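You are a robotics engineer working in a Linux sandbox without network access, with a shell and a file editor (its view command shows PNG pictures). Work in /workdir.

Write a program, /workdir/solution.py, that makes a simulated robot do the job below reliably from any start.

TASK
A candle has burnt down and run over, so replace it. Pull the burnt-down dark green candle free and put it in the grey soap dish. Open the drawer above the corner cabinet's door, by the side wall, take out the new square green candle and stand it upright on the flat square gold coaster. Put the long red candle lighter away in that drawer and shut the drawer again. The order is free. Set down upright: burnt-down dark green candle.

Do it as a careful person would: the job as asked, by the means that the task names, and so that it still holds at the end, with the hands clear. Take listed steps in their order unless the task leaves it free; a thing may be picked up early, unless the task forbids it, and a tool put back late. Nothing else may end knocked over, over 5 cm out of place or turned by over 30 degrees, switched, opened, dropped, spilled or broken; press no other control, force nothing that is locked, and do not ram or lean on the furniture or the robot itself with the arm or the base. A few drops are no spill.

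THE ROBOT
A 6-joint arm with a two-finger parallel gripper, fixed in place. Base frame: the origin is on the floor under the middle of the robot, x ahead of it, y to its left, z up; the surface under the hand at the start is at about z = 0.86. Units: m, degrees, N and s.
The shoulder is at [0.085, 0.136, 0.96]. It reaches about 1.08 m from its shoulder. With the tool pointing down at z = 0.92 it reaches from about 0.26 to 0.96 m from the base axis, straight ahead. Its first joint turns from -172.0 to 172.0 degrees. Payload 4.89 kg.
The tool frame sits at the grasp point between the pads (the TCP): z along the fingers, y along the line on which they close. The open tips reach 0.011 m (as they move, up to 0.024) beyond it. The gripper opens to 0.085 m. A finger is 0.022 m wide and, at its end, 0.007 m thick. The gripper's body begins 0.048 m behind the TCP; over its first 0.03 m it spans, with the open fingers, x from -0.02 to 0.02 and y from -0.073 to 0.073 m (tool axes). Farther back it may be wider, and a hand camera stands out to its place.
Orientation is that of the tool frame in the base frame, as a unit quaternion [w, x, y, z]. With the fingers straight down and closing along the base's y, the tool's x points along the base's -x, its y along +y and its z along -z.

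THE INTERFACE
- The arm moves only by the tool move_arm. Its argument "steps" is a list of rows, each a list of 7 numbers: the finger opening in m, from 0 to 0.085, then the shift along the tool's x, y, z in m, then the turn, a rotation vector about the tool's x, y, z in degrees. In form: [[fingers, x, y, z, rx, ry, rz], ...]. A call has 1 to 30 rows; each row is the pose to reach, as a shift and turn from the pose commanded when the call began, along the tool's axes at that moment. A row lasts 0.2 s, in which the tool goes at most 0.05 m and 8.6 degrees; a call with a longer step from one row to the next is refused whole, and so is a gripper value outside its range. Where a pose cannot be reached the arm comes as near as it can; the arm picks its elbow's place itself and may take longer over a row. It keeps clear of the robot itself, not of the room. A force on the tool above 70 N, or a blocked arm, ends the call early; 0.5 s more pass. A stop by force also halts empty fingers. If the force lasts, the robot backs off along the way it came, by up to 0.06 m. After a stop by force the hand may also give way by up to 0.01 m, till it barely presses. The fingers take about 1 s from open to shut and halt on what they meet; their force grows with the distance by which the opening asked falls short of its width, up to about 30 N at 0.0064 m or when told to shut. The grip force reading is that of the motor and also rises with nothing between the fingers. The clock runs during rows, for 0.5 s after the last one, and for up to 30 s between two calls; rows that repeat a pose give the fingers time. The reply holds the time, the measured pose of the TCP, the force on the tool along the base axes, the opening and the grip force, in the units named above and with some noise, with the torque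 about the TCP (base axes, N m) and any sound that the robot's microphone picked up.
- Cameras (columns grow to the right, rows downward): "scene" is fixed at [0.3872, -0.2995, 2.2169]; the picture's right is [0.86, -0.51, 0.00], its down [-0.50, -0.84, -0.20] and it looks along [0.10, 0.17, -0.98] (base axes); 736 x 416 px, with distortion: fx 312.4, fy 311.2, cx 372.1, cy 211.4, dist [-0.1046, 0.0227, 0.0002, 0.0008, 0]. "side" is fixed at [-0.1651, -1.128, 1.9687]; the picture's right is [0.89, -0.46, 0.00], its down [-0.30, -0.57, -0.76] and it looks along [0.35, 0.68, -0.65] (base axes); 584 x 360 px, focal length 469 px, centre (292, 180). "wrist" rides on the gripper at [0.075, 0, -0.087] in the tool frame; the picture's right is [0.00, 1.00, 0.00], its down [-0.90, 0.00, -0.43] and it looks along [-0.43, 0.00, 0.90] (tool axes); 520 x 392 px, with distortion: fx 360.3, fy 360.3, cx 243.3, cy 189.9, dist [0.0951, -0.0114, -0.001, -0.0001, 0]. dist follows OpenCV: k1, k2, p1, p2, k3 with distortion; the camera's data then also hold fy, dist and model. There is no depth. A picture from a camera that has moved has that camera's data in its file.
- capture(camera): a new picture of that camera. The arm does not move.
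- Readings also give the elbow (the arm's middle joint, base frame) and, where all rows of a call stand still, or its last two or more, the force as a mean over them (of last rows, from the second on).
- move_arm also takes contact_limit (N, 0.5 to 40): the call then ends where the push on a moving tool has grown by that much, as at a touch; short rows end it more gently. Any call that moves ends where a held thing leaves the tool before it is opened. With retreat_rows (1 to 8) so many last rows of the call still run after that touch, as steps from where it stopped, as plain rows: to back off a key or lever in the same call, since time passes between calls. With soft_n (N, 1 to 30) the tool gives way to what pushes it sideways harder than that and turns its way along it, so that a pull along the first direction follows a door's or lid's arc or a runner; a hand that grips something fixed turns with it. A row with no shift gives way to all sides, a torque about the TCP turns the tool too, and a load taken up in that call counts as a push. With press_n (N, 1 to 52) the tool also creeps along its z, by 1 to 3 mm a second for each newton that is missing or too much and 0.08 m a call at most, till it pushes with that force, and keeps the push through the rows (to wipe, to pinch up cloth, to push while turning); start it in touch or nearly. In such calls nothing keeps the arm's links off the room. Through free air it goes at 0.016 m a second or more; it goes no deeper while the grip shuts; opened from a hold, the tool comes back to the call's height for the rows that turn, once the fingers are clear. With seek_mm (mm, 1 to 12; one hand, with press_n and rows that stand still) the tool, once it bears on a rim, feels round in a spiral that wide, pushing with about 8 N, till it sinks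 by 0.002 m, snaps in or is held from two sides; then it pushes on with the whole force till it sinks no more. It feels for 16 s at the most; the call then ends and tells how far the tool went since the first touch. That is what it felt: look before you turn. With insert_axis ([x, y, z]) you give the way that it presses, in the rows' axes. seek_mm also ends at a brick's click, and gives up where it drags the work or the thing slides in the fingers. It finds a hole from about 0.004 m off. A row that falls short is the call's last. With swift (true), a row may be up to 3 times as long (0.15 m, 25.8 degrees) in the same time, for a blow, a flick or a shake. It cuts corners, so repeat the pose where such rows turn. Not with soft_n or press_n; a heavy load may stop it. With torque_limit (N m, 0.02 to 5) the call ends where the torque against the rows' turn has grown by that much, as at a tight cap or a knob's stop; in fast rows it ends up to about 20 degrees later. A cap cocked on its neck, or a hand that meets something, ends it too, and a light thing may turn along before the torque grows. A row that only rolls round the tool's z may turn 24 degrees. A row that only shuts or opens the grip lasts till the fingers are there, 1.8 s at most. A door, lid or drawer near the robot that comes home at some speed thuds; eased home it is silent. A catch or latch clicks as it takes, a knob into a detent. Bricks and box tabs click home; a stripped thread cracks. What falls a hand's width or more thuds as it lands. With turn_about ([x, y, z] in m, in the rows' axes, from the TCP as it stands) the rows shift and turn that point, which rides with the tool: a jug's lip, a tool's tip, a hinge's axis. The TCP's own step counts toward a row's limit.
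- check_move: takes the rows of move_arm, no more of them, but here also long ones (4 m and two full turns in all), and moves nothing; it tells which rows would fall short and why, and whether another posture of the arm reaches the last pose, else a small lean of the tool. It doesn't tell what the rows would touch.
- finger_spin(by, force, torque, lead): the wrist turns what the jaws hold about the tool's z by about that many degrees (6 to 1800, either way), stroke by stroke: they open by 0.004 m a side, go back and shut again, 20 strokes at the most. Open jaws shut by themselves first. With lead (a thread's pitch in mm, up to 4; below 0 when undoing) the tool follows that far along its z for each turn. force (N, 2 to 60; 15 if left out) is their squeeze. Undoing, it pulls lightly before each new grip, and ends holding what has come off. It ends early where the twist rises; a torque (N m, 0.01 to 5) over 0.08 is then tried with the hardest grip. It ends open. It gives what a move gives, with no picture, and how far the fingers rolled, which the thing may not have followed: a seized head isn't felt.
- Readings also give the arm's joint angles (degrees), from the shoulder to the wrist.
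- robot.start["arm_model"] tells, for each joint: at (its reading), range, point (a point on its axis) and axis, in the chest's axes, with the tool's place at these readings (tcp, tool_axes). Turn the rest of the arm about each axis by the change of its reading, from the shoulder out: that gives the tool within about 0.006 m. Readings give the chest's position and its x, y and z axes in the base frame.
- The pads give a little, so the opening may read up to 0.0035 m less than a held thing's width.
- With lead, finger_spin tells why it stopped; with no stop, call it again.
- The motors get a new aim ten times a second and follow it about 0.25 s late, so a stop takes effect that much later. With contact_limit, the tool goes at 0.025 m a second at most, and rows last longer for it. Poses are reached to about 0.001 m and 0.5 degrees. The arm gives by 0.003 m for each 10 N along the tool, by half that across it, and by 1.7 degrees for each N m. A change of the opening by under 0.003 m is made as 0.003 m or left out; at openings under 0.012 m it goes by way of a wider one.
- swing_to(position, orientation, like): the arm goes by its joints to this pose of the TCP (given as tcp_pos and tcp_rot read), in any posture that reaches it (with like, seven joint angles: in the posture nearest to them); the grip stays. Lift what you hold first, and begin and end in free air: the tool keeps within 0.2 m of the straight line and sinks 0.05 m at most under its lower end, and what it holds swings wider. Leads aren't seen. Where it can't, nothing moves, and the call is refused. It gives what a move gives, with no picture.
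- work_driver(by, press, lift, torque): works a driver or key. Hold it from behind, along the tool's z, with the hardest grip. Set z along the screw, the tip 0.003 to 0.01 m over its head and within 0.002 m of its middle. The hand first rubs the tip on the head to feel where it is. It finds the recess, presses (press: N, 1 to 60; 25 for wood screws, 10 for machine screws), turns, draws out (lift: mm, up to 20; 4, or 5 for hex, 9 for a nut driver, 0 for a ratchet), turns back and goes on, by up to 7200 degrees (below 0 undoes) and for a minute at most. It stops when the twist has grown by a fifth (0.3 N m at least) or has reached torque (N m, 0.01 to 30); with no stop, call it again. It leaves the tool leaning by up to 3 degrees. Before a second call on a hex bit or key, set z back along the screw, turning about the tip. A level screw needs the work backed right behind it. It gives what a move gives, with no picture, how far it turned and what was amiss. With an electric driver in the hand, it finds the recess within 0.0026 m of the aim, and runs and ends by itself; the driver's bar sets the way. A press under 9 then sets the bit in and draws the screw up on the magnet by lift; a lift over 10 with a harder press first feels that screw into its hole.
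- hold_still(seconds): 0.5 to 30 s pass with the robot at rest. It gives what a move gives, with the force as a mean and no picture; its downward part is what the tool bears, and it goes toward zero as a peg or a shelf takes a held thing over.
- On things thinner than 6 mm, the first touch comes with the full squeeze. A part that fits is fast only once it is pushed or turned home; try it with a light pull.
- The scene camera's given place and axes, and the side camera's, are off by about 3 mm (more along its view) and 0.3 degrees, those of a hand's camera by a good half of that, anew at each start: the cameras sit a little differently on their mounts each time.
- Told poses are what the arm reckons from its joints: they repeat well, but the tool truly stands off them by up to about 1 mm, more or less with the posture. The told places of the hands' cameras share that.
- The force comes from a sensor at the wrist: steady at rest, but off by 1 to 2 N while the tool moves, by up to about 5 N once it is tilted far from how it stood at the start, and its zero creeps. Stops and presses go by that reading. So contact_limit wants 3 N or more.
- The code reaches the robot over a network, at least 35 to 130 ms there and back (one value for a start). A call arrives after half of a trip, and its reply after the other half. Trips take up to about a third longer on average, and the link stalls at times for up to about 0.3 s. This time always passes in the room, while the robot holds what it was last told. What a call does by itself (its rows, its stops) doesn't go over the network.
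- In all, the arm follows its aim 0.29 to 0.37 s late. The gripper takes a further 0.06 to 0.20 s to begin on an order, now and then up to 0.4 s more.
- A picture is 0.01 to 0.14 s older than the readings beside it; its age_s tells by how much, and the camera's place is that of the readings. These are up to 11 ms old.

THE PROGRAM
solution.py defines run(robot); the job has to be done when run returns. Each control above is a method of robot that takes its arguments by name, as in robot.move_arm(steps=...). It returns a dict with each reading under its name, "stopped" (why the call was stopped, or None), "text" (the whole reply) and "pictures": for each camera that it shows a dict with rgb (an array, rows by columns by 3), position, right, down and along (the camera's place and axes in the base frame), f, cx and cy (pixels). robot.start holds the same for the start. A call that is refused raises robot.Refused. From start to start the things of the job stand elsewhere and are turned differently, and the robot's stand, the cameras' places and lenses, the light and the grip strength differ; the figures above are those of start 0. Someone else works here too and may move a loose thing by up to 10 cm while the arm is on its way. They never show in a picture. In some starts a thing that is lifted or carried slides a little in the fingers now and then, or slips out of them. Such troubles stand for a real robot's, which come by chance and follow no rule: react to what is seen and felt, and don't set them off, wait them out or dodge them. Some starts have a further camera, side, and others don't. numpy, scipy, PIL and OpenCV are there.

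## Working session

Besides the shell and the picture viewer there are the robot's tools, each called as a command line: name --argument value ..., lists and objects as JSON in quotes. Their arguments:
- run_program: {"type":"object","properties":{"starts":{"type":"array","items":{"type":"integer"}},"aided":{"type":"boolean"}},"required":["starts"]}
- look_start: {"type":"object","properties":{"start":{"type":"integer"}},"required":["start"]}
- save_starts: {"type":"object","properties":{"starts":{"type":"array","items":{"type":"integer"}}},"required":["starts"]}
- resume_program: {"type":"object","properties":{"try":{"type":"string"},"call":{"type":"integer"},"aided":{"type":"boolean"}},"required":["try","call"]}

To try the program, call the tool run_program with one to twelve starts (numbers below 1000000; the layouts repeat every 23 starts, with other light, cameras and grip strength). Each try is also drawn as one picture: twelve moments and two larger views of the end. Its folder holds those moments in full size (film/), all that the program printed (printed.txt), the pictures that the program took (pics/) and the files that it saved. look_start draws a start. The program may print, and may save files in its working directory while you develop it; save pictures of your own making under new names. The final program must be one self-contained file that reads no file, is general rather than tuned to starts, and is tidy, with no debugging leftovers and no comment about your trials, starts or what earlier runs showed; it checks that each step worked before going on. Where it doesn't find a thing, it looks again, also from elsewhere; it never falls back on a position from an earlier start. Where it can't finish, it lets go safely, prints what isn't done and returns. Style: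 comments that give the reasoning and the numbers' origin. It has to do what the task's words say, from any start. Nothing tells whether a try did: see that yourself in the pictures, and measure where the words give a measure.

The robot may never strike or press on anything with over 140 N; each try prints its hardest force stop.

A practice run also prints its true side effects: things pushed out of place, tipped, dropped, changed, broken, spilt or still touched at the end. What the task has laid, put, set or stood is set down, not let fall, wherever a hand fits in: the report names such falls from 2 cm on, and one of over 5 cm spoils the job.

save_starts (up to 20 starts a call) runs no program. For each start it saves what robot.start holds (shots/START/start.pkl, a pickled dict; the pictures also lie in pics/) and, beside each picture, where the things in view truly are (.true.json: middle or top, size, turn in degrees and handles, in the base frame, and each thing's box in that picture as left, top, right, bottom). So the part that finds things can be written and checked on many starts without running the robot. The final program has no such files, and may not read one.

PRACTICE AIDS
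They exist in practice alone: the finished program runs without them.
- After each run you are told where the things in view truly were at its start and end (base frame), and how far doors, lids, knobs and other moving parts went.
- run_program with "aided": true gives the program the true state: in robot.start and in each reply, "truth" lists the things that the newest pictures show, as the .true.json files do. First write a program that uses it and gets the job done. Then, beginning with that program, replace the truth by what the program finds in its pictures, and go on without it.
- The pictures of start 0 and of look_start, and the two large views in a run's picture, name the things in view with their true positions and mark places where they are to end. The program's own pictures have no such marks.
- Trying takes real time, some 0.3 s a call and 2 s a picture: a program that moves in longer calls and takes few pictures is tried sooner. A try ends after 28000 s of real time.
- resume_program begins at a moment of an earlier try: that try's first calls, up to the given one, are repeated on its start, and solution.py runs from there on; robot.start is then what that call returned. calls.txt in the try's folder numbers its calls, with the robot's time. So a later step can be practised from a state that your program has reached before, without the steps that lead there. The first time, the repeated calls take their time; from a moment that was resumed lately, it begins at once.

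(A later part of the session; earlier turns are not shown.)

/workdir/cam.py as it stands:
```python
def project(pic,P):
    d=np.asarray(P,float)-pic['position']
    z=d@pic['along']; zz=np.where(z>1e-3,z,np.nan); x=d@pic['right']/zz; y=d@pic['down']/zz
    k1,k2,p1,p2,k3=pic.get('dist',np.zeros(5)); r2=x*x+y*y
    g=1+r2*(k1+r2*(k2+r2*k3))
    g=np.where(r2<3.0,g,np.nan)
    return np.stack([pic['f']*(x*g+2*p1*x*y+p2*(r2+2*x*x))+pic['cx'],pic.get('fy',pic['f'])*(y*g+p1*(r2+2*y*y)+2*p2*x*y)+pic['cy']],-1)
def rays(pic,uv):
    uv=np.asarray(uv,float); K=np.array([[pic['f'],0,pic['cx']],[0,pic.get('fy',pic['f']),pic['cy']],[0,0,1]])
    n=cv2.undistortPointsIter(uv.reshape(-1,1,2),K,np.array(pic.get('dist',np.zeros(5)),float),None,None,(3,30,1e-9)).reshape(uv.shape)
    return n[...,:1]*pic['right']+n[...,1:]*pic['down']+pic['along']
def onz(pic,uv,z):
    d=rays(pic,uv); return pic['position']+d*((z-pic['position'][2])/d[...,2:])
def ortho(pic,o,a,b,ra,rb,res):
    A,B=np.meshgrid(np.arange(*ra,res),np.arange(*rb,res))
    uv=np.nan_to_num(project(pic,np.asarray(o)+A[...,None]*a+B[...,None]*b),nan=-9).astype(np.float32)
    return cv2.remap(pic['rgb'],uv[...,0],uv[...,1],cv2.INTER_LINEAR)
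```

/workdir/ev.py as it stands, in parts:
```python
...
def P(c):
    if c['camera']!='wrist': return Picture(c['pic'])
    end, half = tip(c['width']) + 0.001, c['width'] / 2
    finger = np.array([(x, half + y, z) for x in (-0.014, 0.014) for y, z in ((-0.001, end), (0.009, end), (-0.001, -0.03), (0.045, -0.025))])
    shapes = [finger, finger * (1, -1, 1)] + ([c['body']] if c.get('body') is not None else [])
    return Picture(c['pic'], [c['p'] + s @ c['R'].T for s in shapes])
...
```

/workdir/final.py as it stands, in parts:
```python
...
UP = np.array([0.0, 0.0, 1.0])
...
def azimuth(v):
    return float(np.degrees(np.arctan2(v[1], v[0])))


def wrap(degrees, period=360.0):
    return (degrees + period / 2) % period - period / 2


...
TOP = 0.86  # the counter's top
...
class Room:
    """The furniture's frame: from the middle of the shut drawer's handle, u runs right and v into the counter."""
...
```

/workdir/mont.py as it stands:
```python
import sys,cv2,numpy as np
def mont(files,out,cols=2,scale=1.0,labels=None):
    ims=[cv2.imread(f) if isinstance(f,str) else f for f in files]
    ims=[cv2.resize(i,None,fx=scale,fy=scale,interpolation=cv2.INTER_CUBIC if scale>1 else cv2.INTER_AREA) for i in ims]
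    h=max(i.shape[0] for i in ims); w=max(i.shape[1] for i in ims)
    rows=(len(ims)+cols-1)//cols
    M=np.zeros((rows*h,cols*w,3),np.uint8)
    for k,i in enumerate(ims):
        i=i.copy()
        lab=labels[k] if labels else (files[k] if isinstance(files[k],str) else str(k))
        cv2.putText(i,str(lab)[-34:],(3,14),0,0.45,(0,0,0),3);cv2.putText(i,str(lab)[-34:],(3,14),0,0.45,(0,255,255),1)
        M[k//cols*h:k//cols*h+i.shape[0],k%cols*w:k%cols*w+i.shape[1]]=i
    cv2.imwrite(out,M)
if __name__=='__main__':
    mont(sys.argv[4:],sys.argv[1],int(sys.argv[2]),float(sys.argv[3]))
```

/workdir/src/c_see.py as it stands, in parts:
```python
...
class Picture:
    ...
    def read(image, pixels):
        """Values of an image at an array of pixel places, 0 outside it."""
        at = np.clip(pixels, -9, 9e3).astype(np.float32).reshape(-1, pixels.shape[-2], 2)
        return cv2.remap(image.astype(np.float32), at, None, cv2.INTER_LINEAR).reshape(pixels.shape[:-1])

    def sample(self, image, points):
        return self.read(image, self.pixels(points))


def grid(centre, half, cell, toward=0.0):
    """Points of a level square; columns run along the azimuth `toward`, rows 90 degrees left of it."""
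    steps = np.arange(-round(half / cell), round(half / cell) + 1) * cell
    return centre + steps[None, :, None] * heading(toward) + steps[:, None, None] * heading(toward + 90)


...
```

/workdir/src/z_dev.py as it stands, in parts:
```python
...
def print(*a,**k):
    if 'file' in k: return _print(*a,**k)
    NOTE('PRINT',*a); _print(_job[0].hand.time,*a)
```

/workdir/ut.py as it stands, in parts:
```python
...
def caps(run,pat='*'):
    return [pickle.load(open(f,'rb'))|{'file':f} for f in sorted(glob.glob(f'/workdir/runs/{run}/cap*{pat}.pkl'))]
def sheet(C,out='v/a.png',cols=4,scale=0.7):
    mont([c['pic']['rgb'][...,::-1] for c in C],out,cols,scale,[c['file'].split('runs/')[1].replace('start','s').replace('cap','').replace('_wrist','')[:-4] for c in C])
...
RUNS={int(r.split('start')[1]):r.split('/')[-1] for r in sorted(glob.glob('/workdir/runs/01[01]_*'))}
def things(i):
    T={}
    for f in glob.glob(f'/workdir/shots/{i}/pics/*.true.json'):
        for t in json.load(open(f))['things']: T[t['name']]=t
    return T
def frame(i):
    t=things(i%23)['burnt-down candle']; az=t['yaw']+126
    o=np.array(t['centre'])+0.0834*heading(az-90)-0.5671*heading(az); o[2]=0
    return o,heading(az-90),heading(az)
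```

```bash
cd /workdir && sed -n '/pull_stub/,$p' runs/032_start7/log.txt | grep -v "0.719 ] -4" | cut -c1-150 | sed -n '14,125p'; python3 - <<'E'
exec(open('/workdir/ut.py').read())
C=caps('032_start7'); print([ (i+1,c['tag']) for i,c in enumerate(C)])
sheet([c for c in C if 'stand_candle' in c['tag'] or c['body'] is not None or c['tag']=='discard_stub-discard_stub'][:16],cols=4,scale=0.75)
E
```

```text
  pull_stub t 112.9 uvz [-0.0939  0.5483  0.9258] q [  8.  57.  39. 107.  89. 172.] F [-0.1, 1.5, 2.3] w 0.0485 g 23.8
  pull_stub t 114.6 uvz [-0.0939  0.548   0.9246] q [  8.  57.  40. 107.  89. 172.] F [0.0, 0.7, 0.6] w 0.0804 g 0.1
  view t 115.8 uvz [-0.0941  0.5484  1.    ] q [  8.  57.  29.  96.  89. 172.] F [0.3, 0.3, 0.7] w 0.0852 g 0.2
  view t 120.1 uvz [-0.1022  0.5316  1.0601] q [  8.  45.  46. 110.  87. 171.] F [0.7, 0.6, 1.2] w 0.0852 g 0.0
look 17 wrist discard_stub-view
    search burnt-down candle [-0.0839  0.5695  0.86  ] 230.7 0.95
    refine burnt-down candle [-0.0819  0.5689  0.86  ] 233.2 0.95
  reach_for t 122.1 uvz [-0.0873  0.5626  1.0153] q [  9.  63.  14.  88.  89. 172.] F [-0.4, 0.5, 0.6] w 0.0804 g 0.0
look 18 wrist discard_stub-look_again
    search burnt-down candle [-0.0833  0.5675  0.86  ] 230.7 0.92
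    refine burnt-down candle [-0.082   0.5682  0.86  ] 232.7 0.92
  reach_for t 123.9 uvz [-0.0872  0.5596  0.9552] q [  9.  60.  30. 100.  89. 172.] F [0.5, 0.1, 1.2] w 0.0804 g 0.1
look 19 wrist discard_stub-look_again
    search burnt-down candle [-0.0834  0.5668  0.86  ] 230.7 0.94
    refine burnt-down candle [-0.0821  0.5681  0.86  ] 234.2 0.94
  reach_for t 127.2 uvz [-0.0883  0.5613  0.9103] q [  9.  61.  34. 105.  89. 174.] F [0.0, 0.0, 0.7] w 0.0804 g 0.0
  reach_for t 128.9 uvz [-0.0874  0.5601  0.8849] q [  9.  61.  38. 109.  89. 173.] F [-0.1, 0.4, 0.6] w 0.0804 g 0.0
look 20 wrist discard_stub-reach_for
    search burnt-down candle [-0.0835  0.5667  0.86  ] 230.7 0.84
  close_on t 131.7 uvz [-0.0868  0.5597  0.887 ] q [  9.  61.  37. 109.  89. 173.] F [-0.1, 0.2, 3.8] w 0.0617 g 24.8
  pull_stub t 132.6 uvz [-0.0868  0.5597  0.8873] q [  9.  61.  37. 108.  89. 173.] F [-0.1, 0.4, 1.4] w 0.0617 g 24.4
  pull_stub t 133.6 uvz [-0.0869  0.5596  0.8883] q [  9.  61.  37. 108.  89. 173.] F [0.1, 0.2, -0.4] w 0.0617 g 24.3
  pull_stub t 134.5 uvz [-0.0869  0.5598  0.8906] q [  9.  61.  37. 108.  89. 173.] F [0.6, 0.0, -0.8] w 0.0617 g 24.2
  pull_stub t 135.4 uvz [-0.0872  0.5608  0.8926] q [  9.  61.  36. 108.  89. 173.] F [-0.3, -0.4, -0.2] w 0.0617 g 23.3
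  discard_stub t 136.9 uvz [-0.0868  0.5596  1.0002] q [  9.  61.  20.  92.  89. 173.] F [0.5, 0.2, -0.4] w 0.0617 g 24.0
  discard_stub t 143.2 uvz [-0.0914  0.1411  1.0132] q [-18.  15.  90.  96.  85.  28.] F [-0.2, -0.3, -1.0] w 0.0617 g 24.5
look 21 wrist discard_stub-look_again
    search soap dish [-0.1557  0.1421  0.86  ] -3.3 0.94
    refine soap dish [-0.1574  0.1424  0.86  ] -3.1 0.94
  discard_stub t 145.3 uvz [-0.1479  0.1428  0.9343] q [-15.  14. 105. 110.  85.  32.] F [0.4, -0.1, -0.1] w 0.0617 g 24.3
look 22 wrist discard_stub-discard_stub
    search soap dish [-0.1574  0.1424  0.86  ] -3.3 0.91
  set_down t 147.3 uvz [-0.1477  0.1416  0.9095] q [-15.  15. 107. 114.  85.  32.] F [0.3, -0.2, -0.5] w 0.0617 g 24.6
  set_down t 150.4 uvz [-0.1479  0.1422  0.8952] q [-15.  16. 108. 116.  85.  32.] F [0.6, 0.1, 0.5] w 0.0617 g 24.1 stopped in row 13: the force on t
  set_down t 151.7 uvz [-0.1479  0.1422  0.8952] q [-15.  16. 108. 116.  85.  32.] F [0.5, 0.2, 0.2] w 0.0715 g 0.0
  discard_stub t 153.1 uvz [-0.1477  0.1422  0.9998] q [-15.  10.  99. 100.  84.  32.] F [-0.3, -0.1, -0.5] w 0.0715 g 0.1
look 23 wrist discard_stub-discard_stub
    search burnt-down candle [-0.1574  0.1424  0.869 ] -3.3 0.94
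    refine burnt-down candle [-0.1581  0.1416  0.869 ] -6.7 0.94
    search soap dish [-0.1574  0.1424  0.86  ] -3.3 0.93
  view t 159.9 uvz [-0.1019  0.5321  1.059 ] q [  8.  45.  46. 110.  87. 171.] F [0.4, 0.1, 1.1] w 0.0852 g 0.0
look 24 wrist stand_candle-view
    search coaster [-0.0825  0.5681  0.86  ] -33.3 0.54
    refine coaster [-0.0832  0.5677  0.86  ] -36.5 0.54
  stand_candle t 162.1 uvz [-0.0829  0.5684  1.0029] q [  9.  66.  11.  87.  89. 172.] F [0.0, 0.3, 0.7] w 0.0852 g 0.1
look 25 wrist stand_candle-look_again
    search coaster [-0.0832  0.5677  0.86  ] -33.3 0.44
    refine coaster [-0.083   0.5674  0.86  ] -36.6 0.44
  view t 168.8 uvz [-0.0807 -0.2063  1.0587] q [-58. -10. 111. 102.  90. -18.] F [0.3, -0.1, -0.2] w 0.0852 g 0.0
look 26 wrist stand_candle-view
    search new candle [-0.     -0.1986  0.86  ] -45.3 0.0
    search new candle [ 0.1482 -0.2587  0.719 ] 14.7 0.61
    refine new candle [ 0.1627 -0.2617  0.719 ] 33.6 0.61
PRINT trying again: the hand cannot get at it
  view t 171.5 uvz [ 0.0544 -0.2595  1.0595] q [-60.   9.  92. 102.  90. -14.] F [0.2, 0.1, -0.2] w 0.0852 g 0.0
look 27 wrist stand_candle-view
    search new candle [ 0.1627 -0.2617  0.86  ] -45.3 0.0
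    search new candle [ 0.1606 -0.2596  0.719 ] 32.7 0.85
    refine new candle [ 0.1623 -0.2617  0.719 ] 33.3 0.85
  reach_for t 176.0 uvz [ 0.1644 -0.2595  0.8896] q [-55.  36.  79. 107.  96. -37.] F [-0.4, -0.6, -0.2] w 0.0804 g 0.1
look 28 wrist stand_candle-look_again
    search new candle [ 0.1623 -0.2617  0.86  ] -45.3 0.0
    search new candle [ 0.1644 -0.2596  0.719 ] 32.7 0.88
    refine new candle [ 0.1666 -0.2595  0.719 ] 33.8 0.88
  reach_for t 177.9 uvz [ 0.1642 -0.2594  0.9995] q [-55.  31.  70.  93.  96. -37.] F [-0.3, -0.5, -0.9] w 0.0804 g 0.0
  reach_for t 184.6 uvz [ 0.     -0.2611  1.0599] q [-65.  -2. 105. 108.  82. 113.] F [0.0, 0.3, 0.1] w 0.0804 g 0.1
  reach_for t 187.1 uvz [ 0.1647 -0.261   0.8298] q [-60.  34.  97. 137.  82. 125.] F [0.0, 0.6, 0.2] w 0.0804 g 0.0
look 29 wrist stand_candle-look_again
    search new candle [ 0.1666 -0.2595  0.86  ] -45.3 0.0
    search new candle [ 0.1644 -0.2574  0.719 ] 32.7 0.88
    refine new candle [ 0.1596 -0.2599  0.719 ] 33.5 0.88
  reach_for t 194.3 uvz [ 0.1631 -0.2581  0.7897] q [-56.  43.  83. 116.  93. -19.] F [0.4, -0.6, 0.3] w 0.0804 g 0.0
  reach_for t 195.8 uvz [ 0.1618 -0.2586  0.7841] q [-55.  43.  85. 119.  96. -38.] F [-0.2, -1.0, 0.5] w 0.0804 g 0.0
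  reach_for t 197.5 uvz [ 0.1618 -0.258   0.7583] q [-55.  45.  85. 122.  96. -37.] F [0.0, -0.9, -0.1] w 0.0804 g 0.1
look 30 wrist stand_candle-reach_for
    search new candle [ 0.1532 -0.262   0.719 ] 2.7 0.71
  close_on t 200.4 uvz [ 0.1623 -0.2579  0.7605] q [-55.  45.  85. 122.  96. -37.] F [-1.0, 0.3, 4.5] w 0.0605 g 24.0
  stand_candle t 202.8 uvz [ 0.1635 -0.258   0.9981] q [-55.  31.  70.  93.  96. -37.] F [-0.1, -0.8, -2.9] w 0.0605 g 24.0
  stand_candle t 209.8 uvz [-0.1053  0.2105  0.9997] q [  -8.   15.   96.  117.   92. -151.] F [-0.1, 0.1, -2.0] w 0.0605 g 23.6
  stand_candle t 212.5 uvz [-0.1252  0.5225  0.9825] q [  10.   49.   46.  105.   92. -172.] F [-0.1, 0.3, -1.5] w 0.0605 g 23.8
look 31 wrist stand_candle-look_again
    search coaster [-0.083   0.5674  0.86  ] -33.3 0.29
PRINT trying again: the coaster is no longer where it was
  back_off t 213.8 uvz [-0.1247  0.5221  0.9993] q [  10.   49.   44.  102.   92. -172.] F [0.0, 0.0, -2.0] w 0.06 g 23.8
  stand_candle t 215.0 uvz [-0.1253  0.5214  0.984 ] q [  10.   49.   47.  106.   91. -173.] F [-0.2, -0.3, -1.3] w 0.06 g 23.9
look 32 wrist stand_candle-look_again
    search coaster [-0.083   0.5674  0.86  ] -33.3 0.32
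PRINT trying again: the coaster is no longer where it was
  back_off t 216.3 uvz [-0.1254  0.5216  0.9993] q [  10.   48.   44.  103.   91. -173.] F [-0.5, 0.1, -1.5] w 0.06 g 23.3
  stand_candle t 217.5 uvz [-0.1258  0.5209  0.9841] q [  10.   48.   47.  106.   91. -173.] F [0.0, 0.2, -1.2] w 0.06 g 23.6
look 33 wrist stand_candle-look_again
    search coaster [-0.0809  0.5696  0.86  ] -33.3 0.32
PRINT trying again: the coaster is no longer where it was
  back_off t 218.7 uvz [-0.1258  0.5215  0.9992] q [  10.   48.   45.  104.   91. -173.] F [-0.3, -0.2, -2.0] w 0.06 g 23.3
  stand_candle t 219.9 uvz [-0.1247  0.5208  0.9841] q [  10.   49.   46.  104.   91. -173.] F [0.0, -0.4, -1.6] w 0.06 g 23.5
look 34 wrist stand_candle-look_again
    search coaster [-0.0809  0.5696  0.86  ] -33.3 0.32
PRINT trying again: the coaster is no longer where it was
  back_off t 221.2 uvz [-0.1248  0.521   0.9993] q [  10.   49.   44.  102.   91. -173.] F [0.2, -0.5, -1.9] w 0.06 g 23.9
PRINT Not done: stand the new candle on the coaster (the coaster is no longer where it was).
[(1, 'survey-survey'), (2, 'survey-survey'), (3, 'stow_lighter-view'), (4, 'stow_lighter-hints'), (5, 'stow_lighter-view'), (6, 'stow_lighter-look_again'), (7, 'stow_lighter-look_again'), (8, 'stow_lighter-reach_for'), (9, 'stow_lighter-stow_lighter'), (10, 'discard_stub-hints'), (11, 'discard_stub-view'), (12, 'discard_stub-hints'), (13, 'discard_stub-view'), (14, 'discard_stub-look_again'), (15, 'discard_stub-look_again'), (16, 'discard_stub-reach_for'), (17, 'discard_stub-view'), (18, 'discard_stub-look_again'), (19, 'discard_stub-look_again'), (20, 'discard_stub-reach_for'), (21, 'discard_stub-look_again'), (22, 'discard_stub-discard_stub'), (23, 'discard_stub-discard_stub'), (24, 'stand_candle-view'), (25, 'stand_candle-look_again'),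 (26, 'stand_candle-view'), (27, 'stand_candle-view'), (28, 'stand_candle-look_again'), (29, 'stand_candle-look_again'), (30, 'stand_candle-reach_for'), (31, 'stand_candle-look_again'), (32, 'stand_candle-look_again'), (33, 'stand_candle-look_again'), (34, 'stand_candle-look_again')]
```

View /workdir/v/a.png

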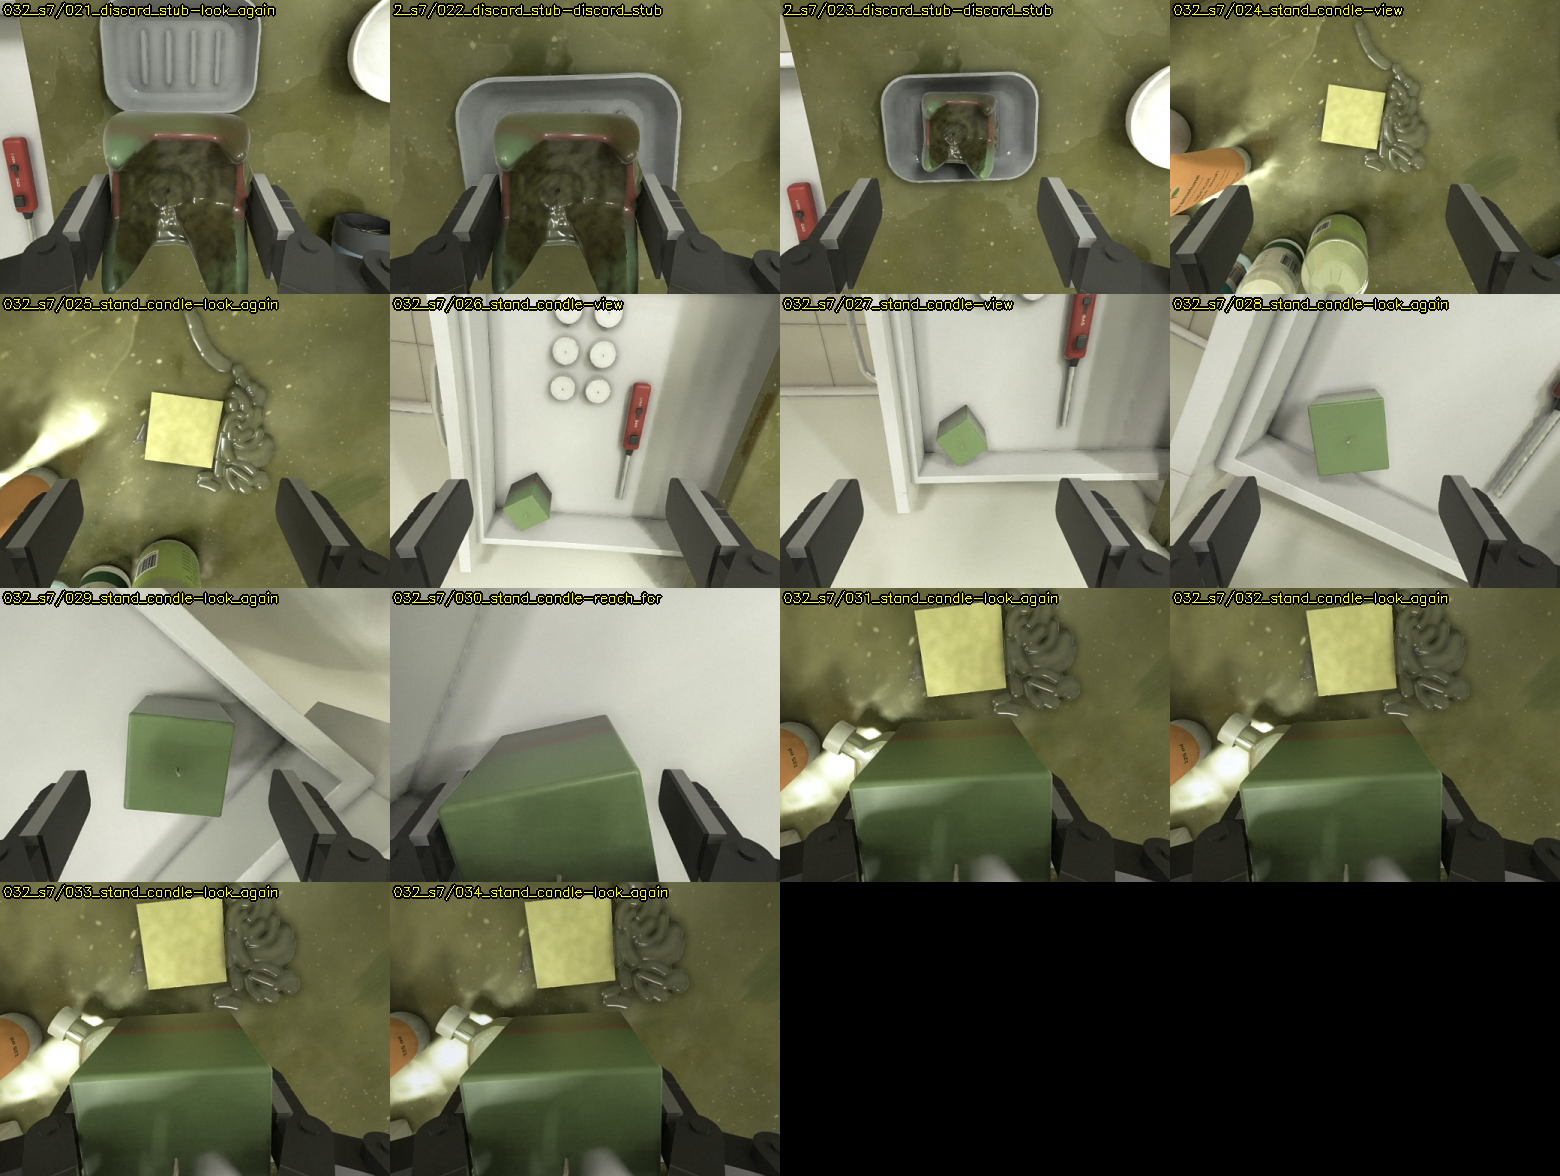

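```bash
cd /workdir && cat mock.py | head -60; python3 - <<'E'
exec(open('/workdir/ev.py').read())
import glob
T={}
o,u,v=frame(0)
for i in range(0,46):
    o,u,v=frame(i)
    for n,t in things(i).items():
        if 'centre' in t and n not in T:
            d=np.array(t['centre'])-o; T[n]=(d@u,d@v,d[2],t.get('size'),round(wrap(t.get('yaw',0)-azimuth(u))))
for n,t in sorted(T.items(),key=lambda x:x[1][0]):
    if t[2]>0.85 and t[0]>-1.0: print(f'{n:24}',np.round(t[:3],3),t[3],t[4])
E
```

```text
# kinematics-only stand-in for the robot, to catch crashes before a real try
import sys,pickle,json,glob,os,runpy,numpy as np
from scipy.spatial.transform import Rotation as Rot
os.makedirs('/tmp/mock',exist_ok=True); os.chdir('/tmp/mock'); os.system('rm -f /tmp/mock/*')
G=runpy.run_path('/workdir/solution.py')
class M:
    class Refused(Exception): pass
    def __init__(s,i):
        s.start=pickle.load(open(f'/workdir/shots/{i}/start.pkl','rb')); T={}
        for f in glob.glob(f'/workdir/shots/{i}/pics/*.true.json'):
            for t in json.load(open(f))['things']: T[t['name']]=t
        d=T.get('corner cabinet drawer') or dict(handles=[[0.667,-0.047,0.756]],axis=[-.71,-.71,0])
        v=-np.array(d['axis']);u=np.array([v[1],-v[0],0])
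        T['new square candle']=dict(name='new square candle',centre=np.array(d['handles'][0])+0.1*u-0.23*v,yaw=i*17.,tilt=0)
        s.T=list(T.values()); s.start['truth']=s.T; s.arm=G['Arm'](s.start); s.r=dict(s.start)
        w,x,y,z=s.start['tcp_rot']; s.p=np.array(s.start['tcp_pos']); s.R=Rot.from_quat([x,y,z,w]).as_matrix()
    def move_arm(s,steps,**k):
        p0,R0=s.p,s.R; assert len(steps)<=30
        for r in steps:
            p=p0+R0@r[1:4]; R=R0@Rot.from_rotvec(r[4:],degrees=True).as_matrix()
            assert np.linalg.norm(p-s.p)<0.05 and np.degrees(Rot.from_matrix(s.R.T@R).magnitude())<8.6,(p,s.p)
            q=s.arm.solve(p,R,2)
            if q is None: print('UNREACH',p,s.arm.joints(p,R)); q=s.q
            s.p,s.R,s.q=p,R,q
        x,y,z,w=Rot.from_matrix(s.R).as_quat()
        s.r.update(tcp_pos=list(s.p),tcp_rot=[w,x,y,z],gripper_width=r[0] or 0.03,text='',time=s.r['time']+0.2*len(steps)+0.5); s.r['joint angles']=[q[0],q[1],0,*q[2:]]
        return dict(s.r)
    def capture(s,camera): return dict(pictures={camera:{}},truth=s.T)
for i in map(int,sys.argv[1:]):
    m=M(i)
    try: G['run'](m); print(i,'ok',m.r['time'])
    except Exception as e:
        import traceback; print(i,traceback.format_exc()[-600:])
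spray bottle trigger     [-0.716  0.547  1.085] None 45
spray bottle             [-0.68   0.537  0.995] [0.111, 0.058, 0.27] -15
candle snuffer           [-0.646  0.375  0.877] [0.221, 0.03, 0.036] 178
lighter button           [-0.616  0.136  0.884] None 45
candle lighter           [-0.614  0.233  0.87 ] [0.223, 0.028, 0.02] 112
lighter safety slide     [-0.602  0.256  0.882] None 45
tealight holder          [-0.59   0.462  0.873] [0.06, 0.058, 0.026] 0
candle lid               [-0.48   0.457  0.923] [0.078, 0.077, 0.012] 0
jar candle               [-0.48   0.457  0.893] [0.072, 0.072, 0.066] 0
plastic scraper          [-0.32   0.306  0.867] [0.14, 0.05, 0.014] 4
mouthwash cap            [-0.285  0.477  0.97 ] [0.028, 0.028, 0.02] -40
mouthwash bottle         [-0.285  0.477  0.918] [0.042, 0.042, 0.116] -40
soap pump                [-0.234  0.459  1.003] None 45
hand soap bottle         [-0.233  0.46   0.924] [0.052, 0.052, 0.128] -27
bath oil cap             [-0.165  0.452  0.975] [0.023, 0.023, 0.012] -35
bath oil bottle          [-0.165  0.452  0.919] [0.061, 0.061, 0.118] -35
small dish               [-0.16   0.317  0.875] [0.085, 0.083, 0.03] 0
soap dish                [-0.153  0.07   0.872] [0.125, 0.09, 0.024] 53
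candle coaster           [-0.085  0.569  0.861] [0.064, 0.064, 0.002] -36
burnt-down candle        [-0.083  0.567  0.894] [0.063, 0.06, 0.064] -36
hair dryer               [0.084 0.378 0.883] [0.185, 0.209, 0.074] 0
cool shot button         [0.103 0.363 0.887] None 45
hair dryer switch        [0.124 0.374 0.907] None 45
vanity light switch      [ 0.279 -0.187  1.175] None 45
```

```bash
cd /workdir && python3 - <<'E'
exec(open('/workdir/ev.py').read())
def stats(c,o,u,v):
    p=P(c); pts=grid(o-0.085*u+0.569*v+TOP*UP,0.02,0.004); ring=grid(o-0.085*u+0.569*v+TOP*UP,0.045,0.005,azimuth(u)-36); ring=np.vstack([ring[0],ring[-1],ring[:,0],ring[:,-1]])[None]
    if p.sample(p.clear,pts).mean()<0.9: return None
    return [np.round([np.median(p.sample(m,q)) for m in (p.shade,p.red,p.blue,p.light)],2) for q in (pts,ring)]
for run in ('032_start7','032_start2'):
  for c in caps(run,'stand_candle*'):
    room=Room(*c['room'][:2]); r=stats(c,room.origin,room.u,room.v)
    if r: print(c['file'][-45:],r)
for i,run in RUNS.items():
    for c in caps(run,'coaster*')[:1]:
        r=stats(c,*frame(i))
        if r: print(i,c['file'][-25:],r)
E
```

```text
032_start7/cap024_wrist_stand_candle-view.pkl [array([ 0.39, -0.  , -0.45,  5.33], dtype=float32), array([-0.13,  0.  , -0.4 ,  4.67], dtype=float32)]
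art7/cap025_wrist_stand_candle-look_again.pkl [array([ 0.33,  0.  , -0.44,  5.36], dtype=float32), array([-0.11, -0.  , -0.39,  4.74], dtype=float32)]
art7/cap031_wrist_stand_candle-look_again.pkl [array([ 0.24,  0.  , -0.48,  5.17], dtype=float32), array([-0.16,  0.  , -0.39,  4.41], dtype=float32)]
art7/cap032_wrist_stand_candle-look_again.pkl [array([ 0.25,  0.  , -0.48,  5.14], dtype=float32), array([-0.17,  0.  , -0.42,  4.35], dtype=float32)]
art7/cap033_wrist_stand_candle-look_again.pkl [array([ 0.24,  0.  , -0.48,  5.19], dtype=float32), array([-0.17,  0.  , -0.42,  4.41], dtype=float32)]
art7/cap034_wrist_stand_candle-look_again.pkl [array([ 0.25,  0.  , -0.48,  5.09], dtype=float32), array([-0.16,  0.  , -0.41,  4.26], dtype=float32)]
032_start2/cap024_wrist_stand_candle-view.pkl [array([ 0.41, -0.01, -0.52,  5.21], dtype=float32), array([-0.14, -0.  , -0.49,  4.52], dtype=float32)]
art2/cap025_wrist_stand_candle-look_again.pkl [array([ 0.35, -0.01, -0.51,  5.18], dtype=float32), array([-0.12, -0.  , -0.48,  4.49], dtype=float32)]
art2/cap030_wrist_stand_candle-look_again.pkl [array([ 0.27,  0.  , -0.55,  5.13], dtype=float32), array([-0.1 ,  0.  , -0.45,  4.4 ], dtype=float32)]
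art2/cap031_wrist_stand_candle-look_again.pkl [array([ 0.27,  0.  , -0.55,  5.09], dtype=float32), array([-0.11,  0.  , -0.45,  4.35], dtype=float32)]
art2/cap032_wrist_stand_candle-look_again.pkl [array([ 0.27,  0.  , -0.55,  5.07], dtype=float32), array([-0.1 ,  0.  , -0.45,  4.35], dtype=float32)]
art2/cap033_wrist_stand_candle-look_again.pkl [array([ 0.27,  0.  , -0.55,  4.97], dtype=float32), array([-0.11,  0.  , -0.46,  4.23], dtype=float32)]
art2/cap034_wrist_stand_candle-look_again.pkl [array([ 0.27,  0.  , -0.55,  5.1 ], dtype=float32), array([-0.11,  0.  , -0.45,  4.37], dtype=float32)]
0 /cap036_wrist_coaster.pkl [array([ 0.38, -0.  , -0.51,  5.1 ], dtype=float32), array([-0.14, -0.  , -0.48,  4.4 ], dtype=float32)]
1 /cap028_wrist_coaster.pkl [array([ 0.37, -0.  , -0.48,  5.31], dtype=float32), array([-0.13, -0.  , -0.43,  4.65], dtype=float32)]
10 /cap028_wrist_coaster.pkl [array([ 0.38, -0.  , -0.49,  5.23], dtype=float32), array([-0.14, -0.  , -0.45,  4.55], dtype=float32)]
11 /cap028_wrist_coaster.pkl [array([ 0.38, -0.  , -0.49,  5.15], dtype=float32), array([-0.1 , -0.  , -0.45,  4.48], dtype=float32)]
12 /cap028_wrist_coaster.pkl [array([ 0.39, -0.  , -0.48,  5.09], dtype=float32), array([-0.15, -0.  , -0.43,  4.39], dtype=float32)]
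2 /cap028_wrist_coaster.pkl [array([ 0.37, -0.01, -0.51,  5.26], dtype=float32), array([-0.12, -0.  , -0.47,  4.6 ], dtype=float32)]
4 /cap028_wrist_coaster.pkl [array([ 0.37, -0.01, -0.49,  5.38], dtype=float32), array([-0.13, -0.  , -0.45,  4.71], dtype=float32)]
5 /cap028_wrist_coaster.pkl [array([ 0.36,  0.  , -0.46,  5.35], dtype=float32), array([-0.12, -0.  , -0.41,  4.69], dtype=float32)]
6 /cap028_wrist_coaster.pkl [array([ 0.37, -0.  , -0.49,  5.18], dtype=float32), array([-0.16, -0.  , -0.45,  4.51], dtype=float32)]
8 /cap028_wrist_coaster.pkl [array([ 0.39, -0.  , -0.5 ,  5.14], dtype=float32), array([-0.15, -0.  , -0.44,  4.45], dtype=float32)]
9 /cap028_wrist_coaster.pkl [array([ 0.36, -0.  , -0.47,  5.24], dtype=float32), array([-0.13, -0.  , -0.43,  4.59], dtype=float32)]
13 /cap028_wrist_coaster.pkl [array([ 0.39, -0.  , -0.49,  5.09], dtype=float32), array([-0.15, -0.  , -0.45,  4.4 ], dtype=float32)]
15 /cap028_wrist_coaster.pkl [array([ 0.39, -0.01, -0.52,  4.94], dtype=float32), array([-0.16, -0.  , -0.49,  4.25], dtype=float32)]
16 /cap028_wrist_coaster.pkl [array([ 0.37, -0.  , -0.51,  5.15], dtype=float32), array([-0.16, -0.  , -0.45,  4.47], dtype=float32)]
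17 /cap036_wrist_coaster.pkl [array([ 0.34, -0.06, -0.46,  5.42], dtype=float32), array([-0.11, -0.  , -0.44,  4.79], dtype=float32)]
18 /cap028_wrist_coaster.pkl [array([ 0.35,  0.  , -0.46,  5.15], dtype=float32), array([-0.14, -0.  , -0.41,  4.48], dtype=float32)]
19 /cap043_wrist_coaster.pkl [array([ 0.37, -0.  , -0.48,  5.2 ], dtype=float32), array([-0.14, -0.  , -0.43,  4.53], dtype=float32)]
20 /cap028_wrist_coaster.pkl [array([ 0.36, -0.01, -0.48,  5.31], dtype=float32), array([-0.12, -0.  , -0.46,  4.67], dtype=float32)]
21 /cap028_wrist_coaster.pkl [array([ 0.35, -0.  , -0.47,  5.22], dtype=float32), array([-0.14, -0.  , -0.43,  4.55], dtype=float32)]
22 /cap028_wrist_coaster.pkl [array([ 0.36, -0.  , -0.48,  5.21], dtype=float32), array([-0.14, -0.  , -0.44,  4.52], dtype=float32)]
3 /cap028_wrist_coaster.pkl [array([ 0.38, -0.  , -0.51,  5.16], dtype=float32), array([-0.13, -0.  , -0.45,  4.48], dtype=float32)]
```

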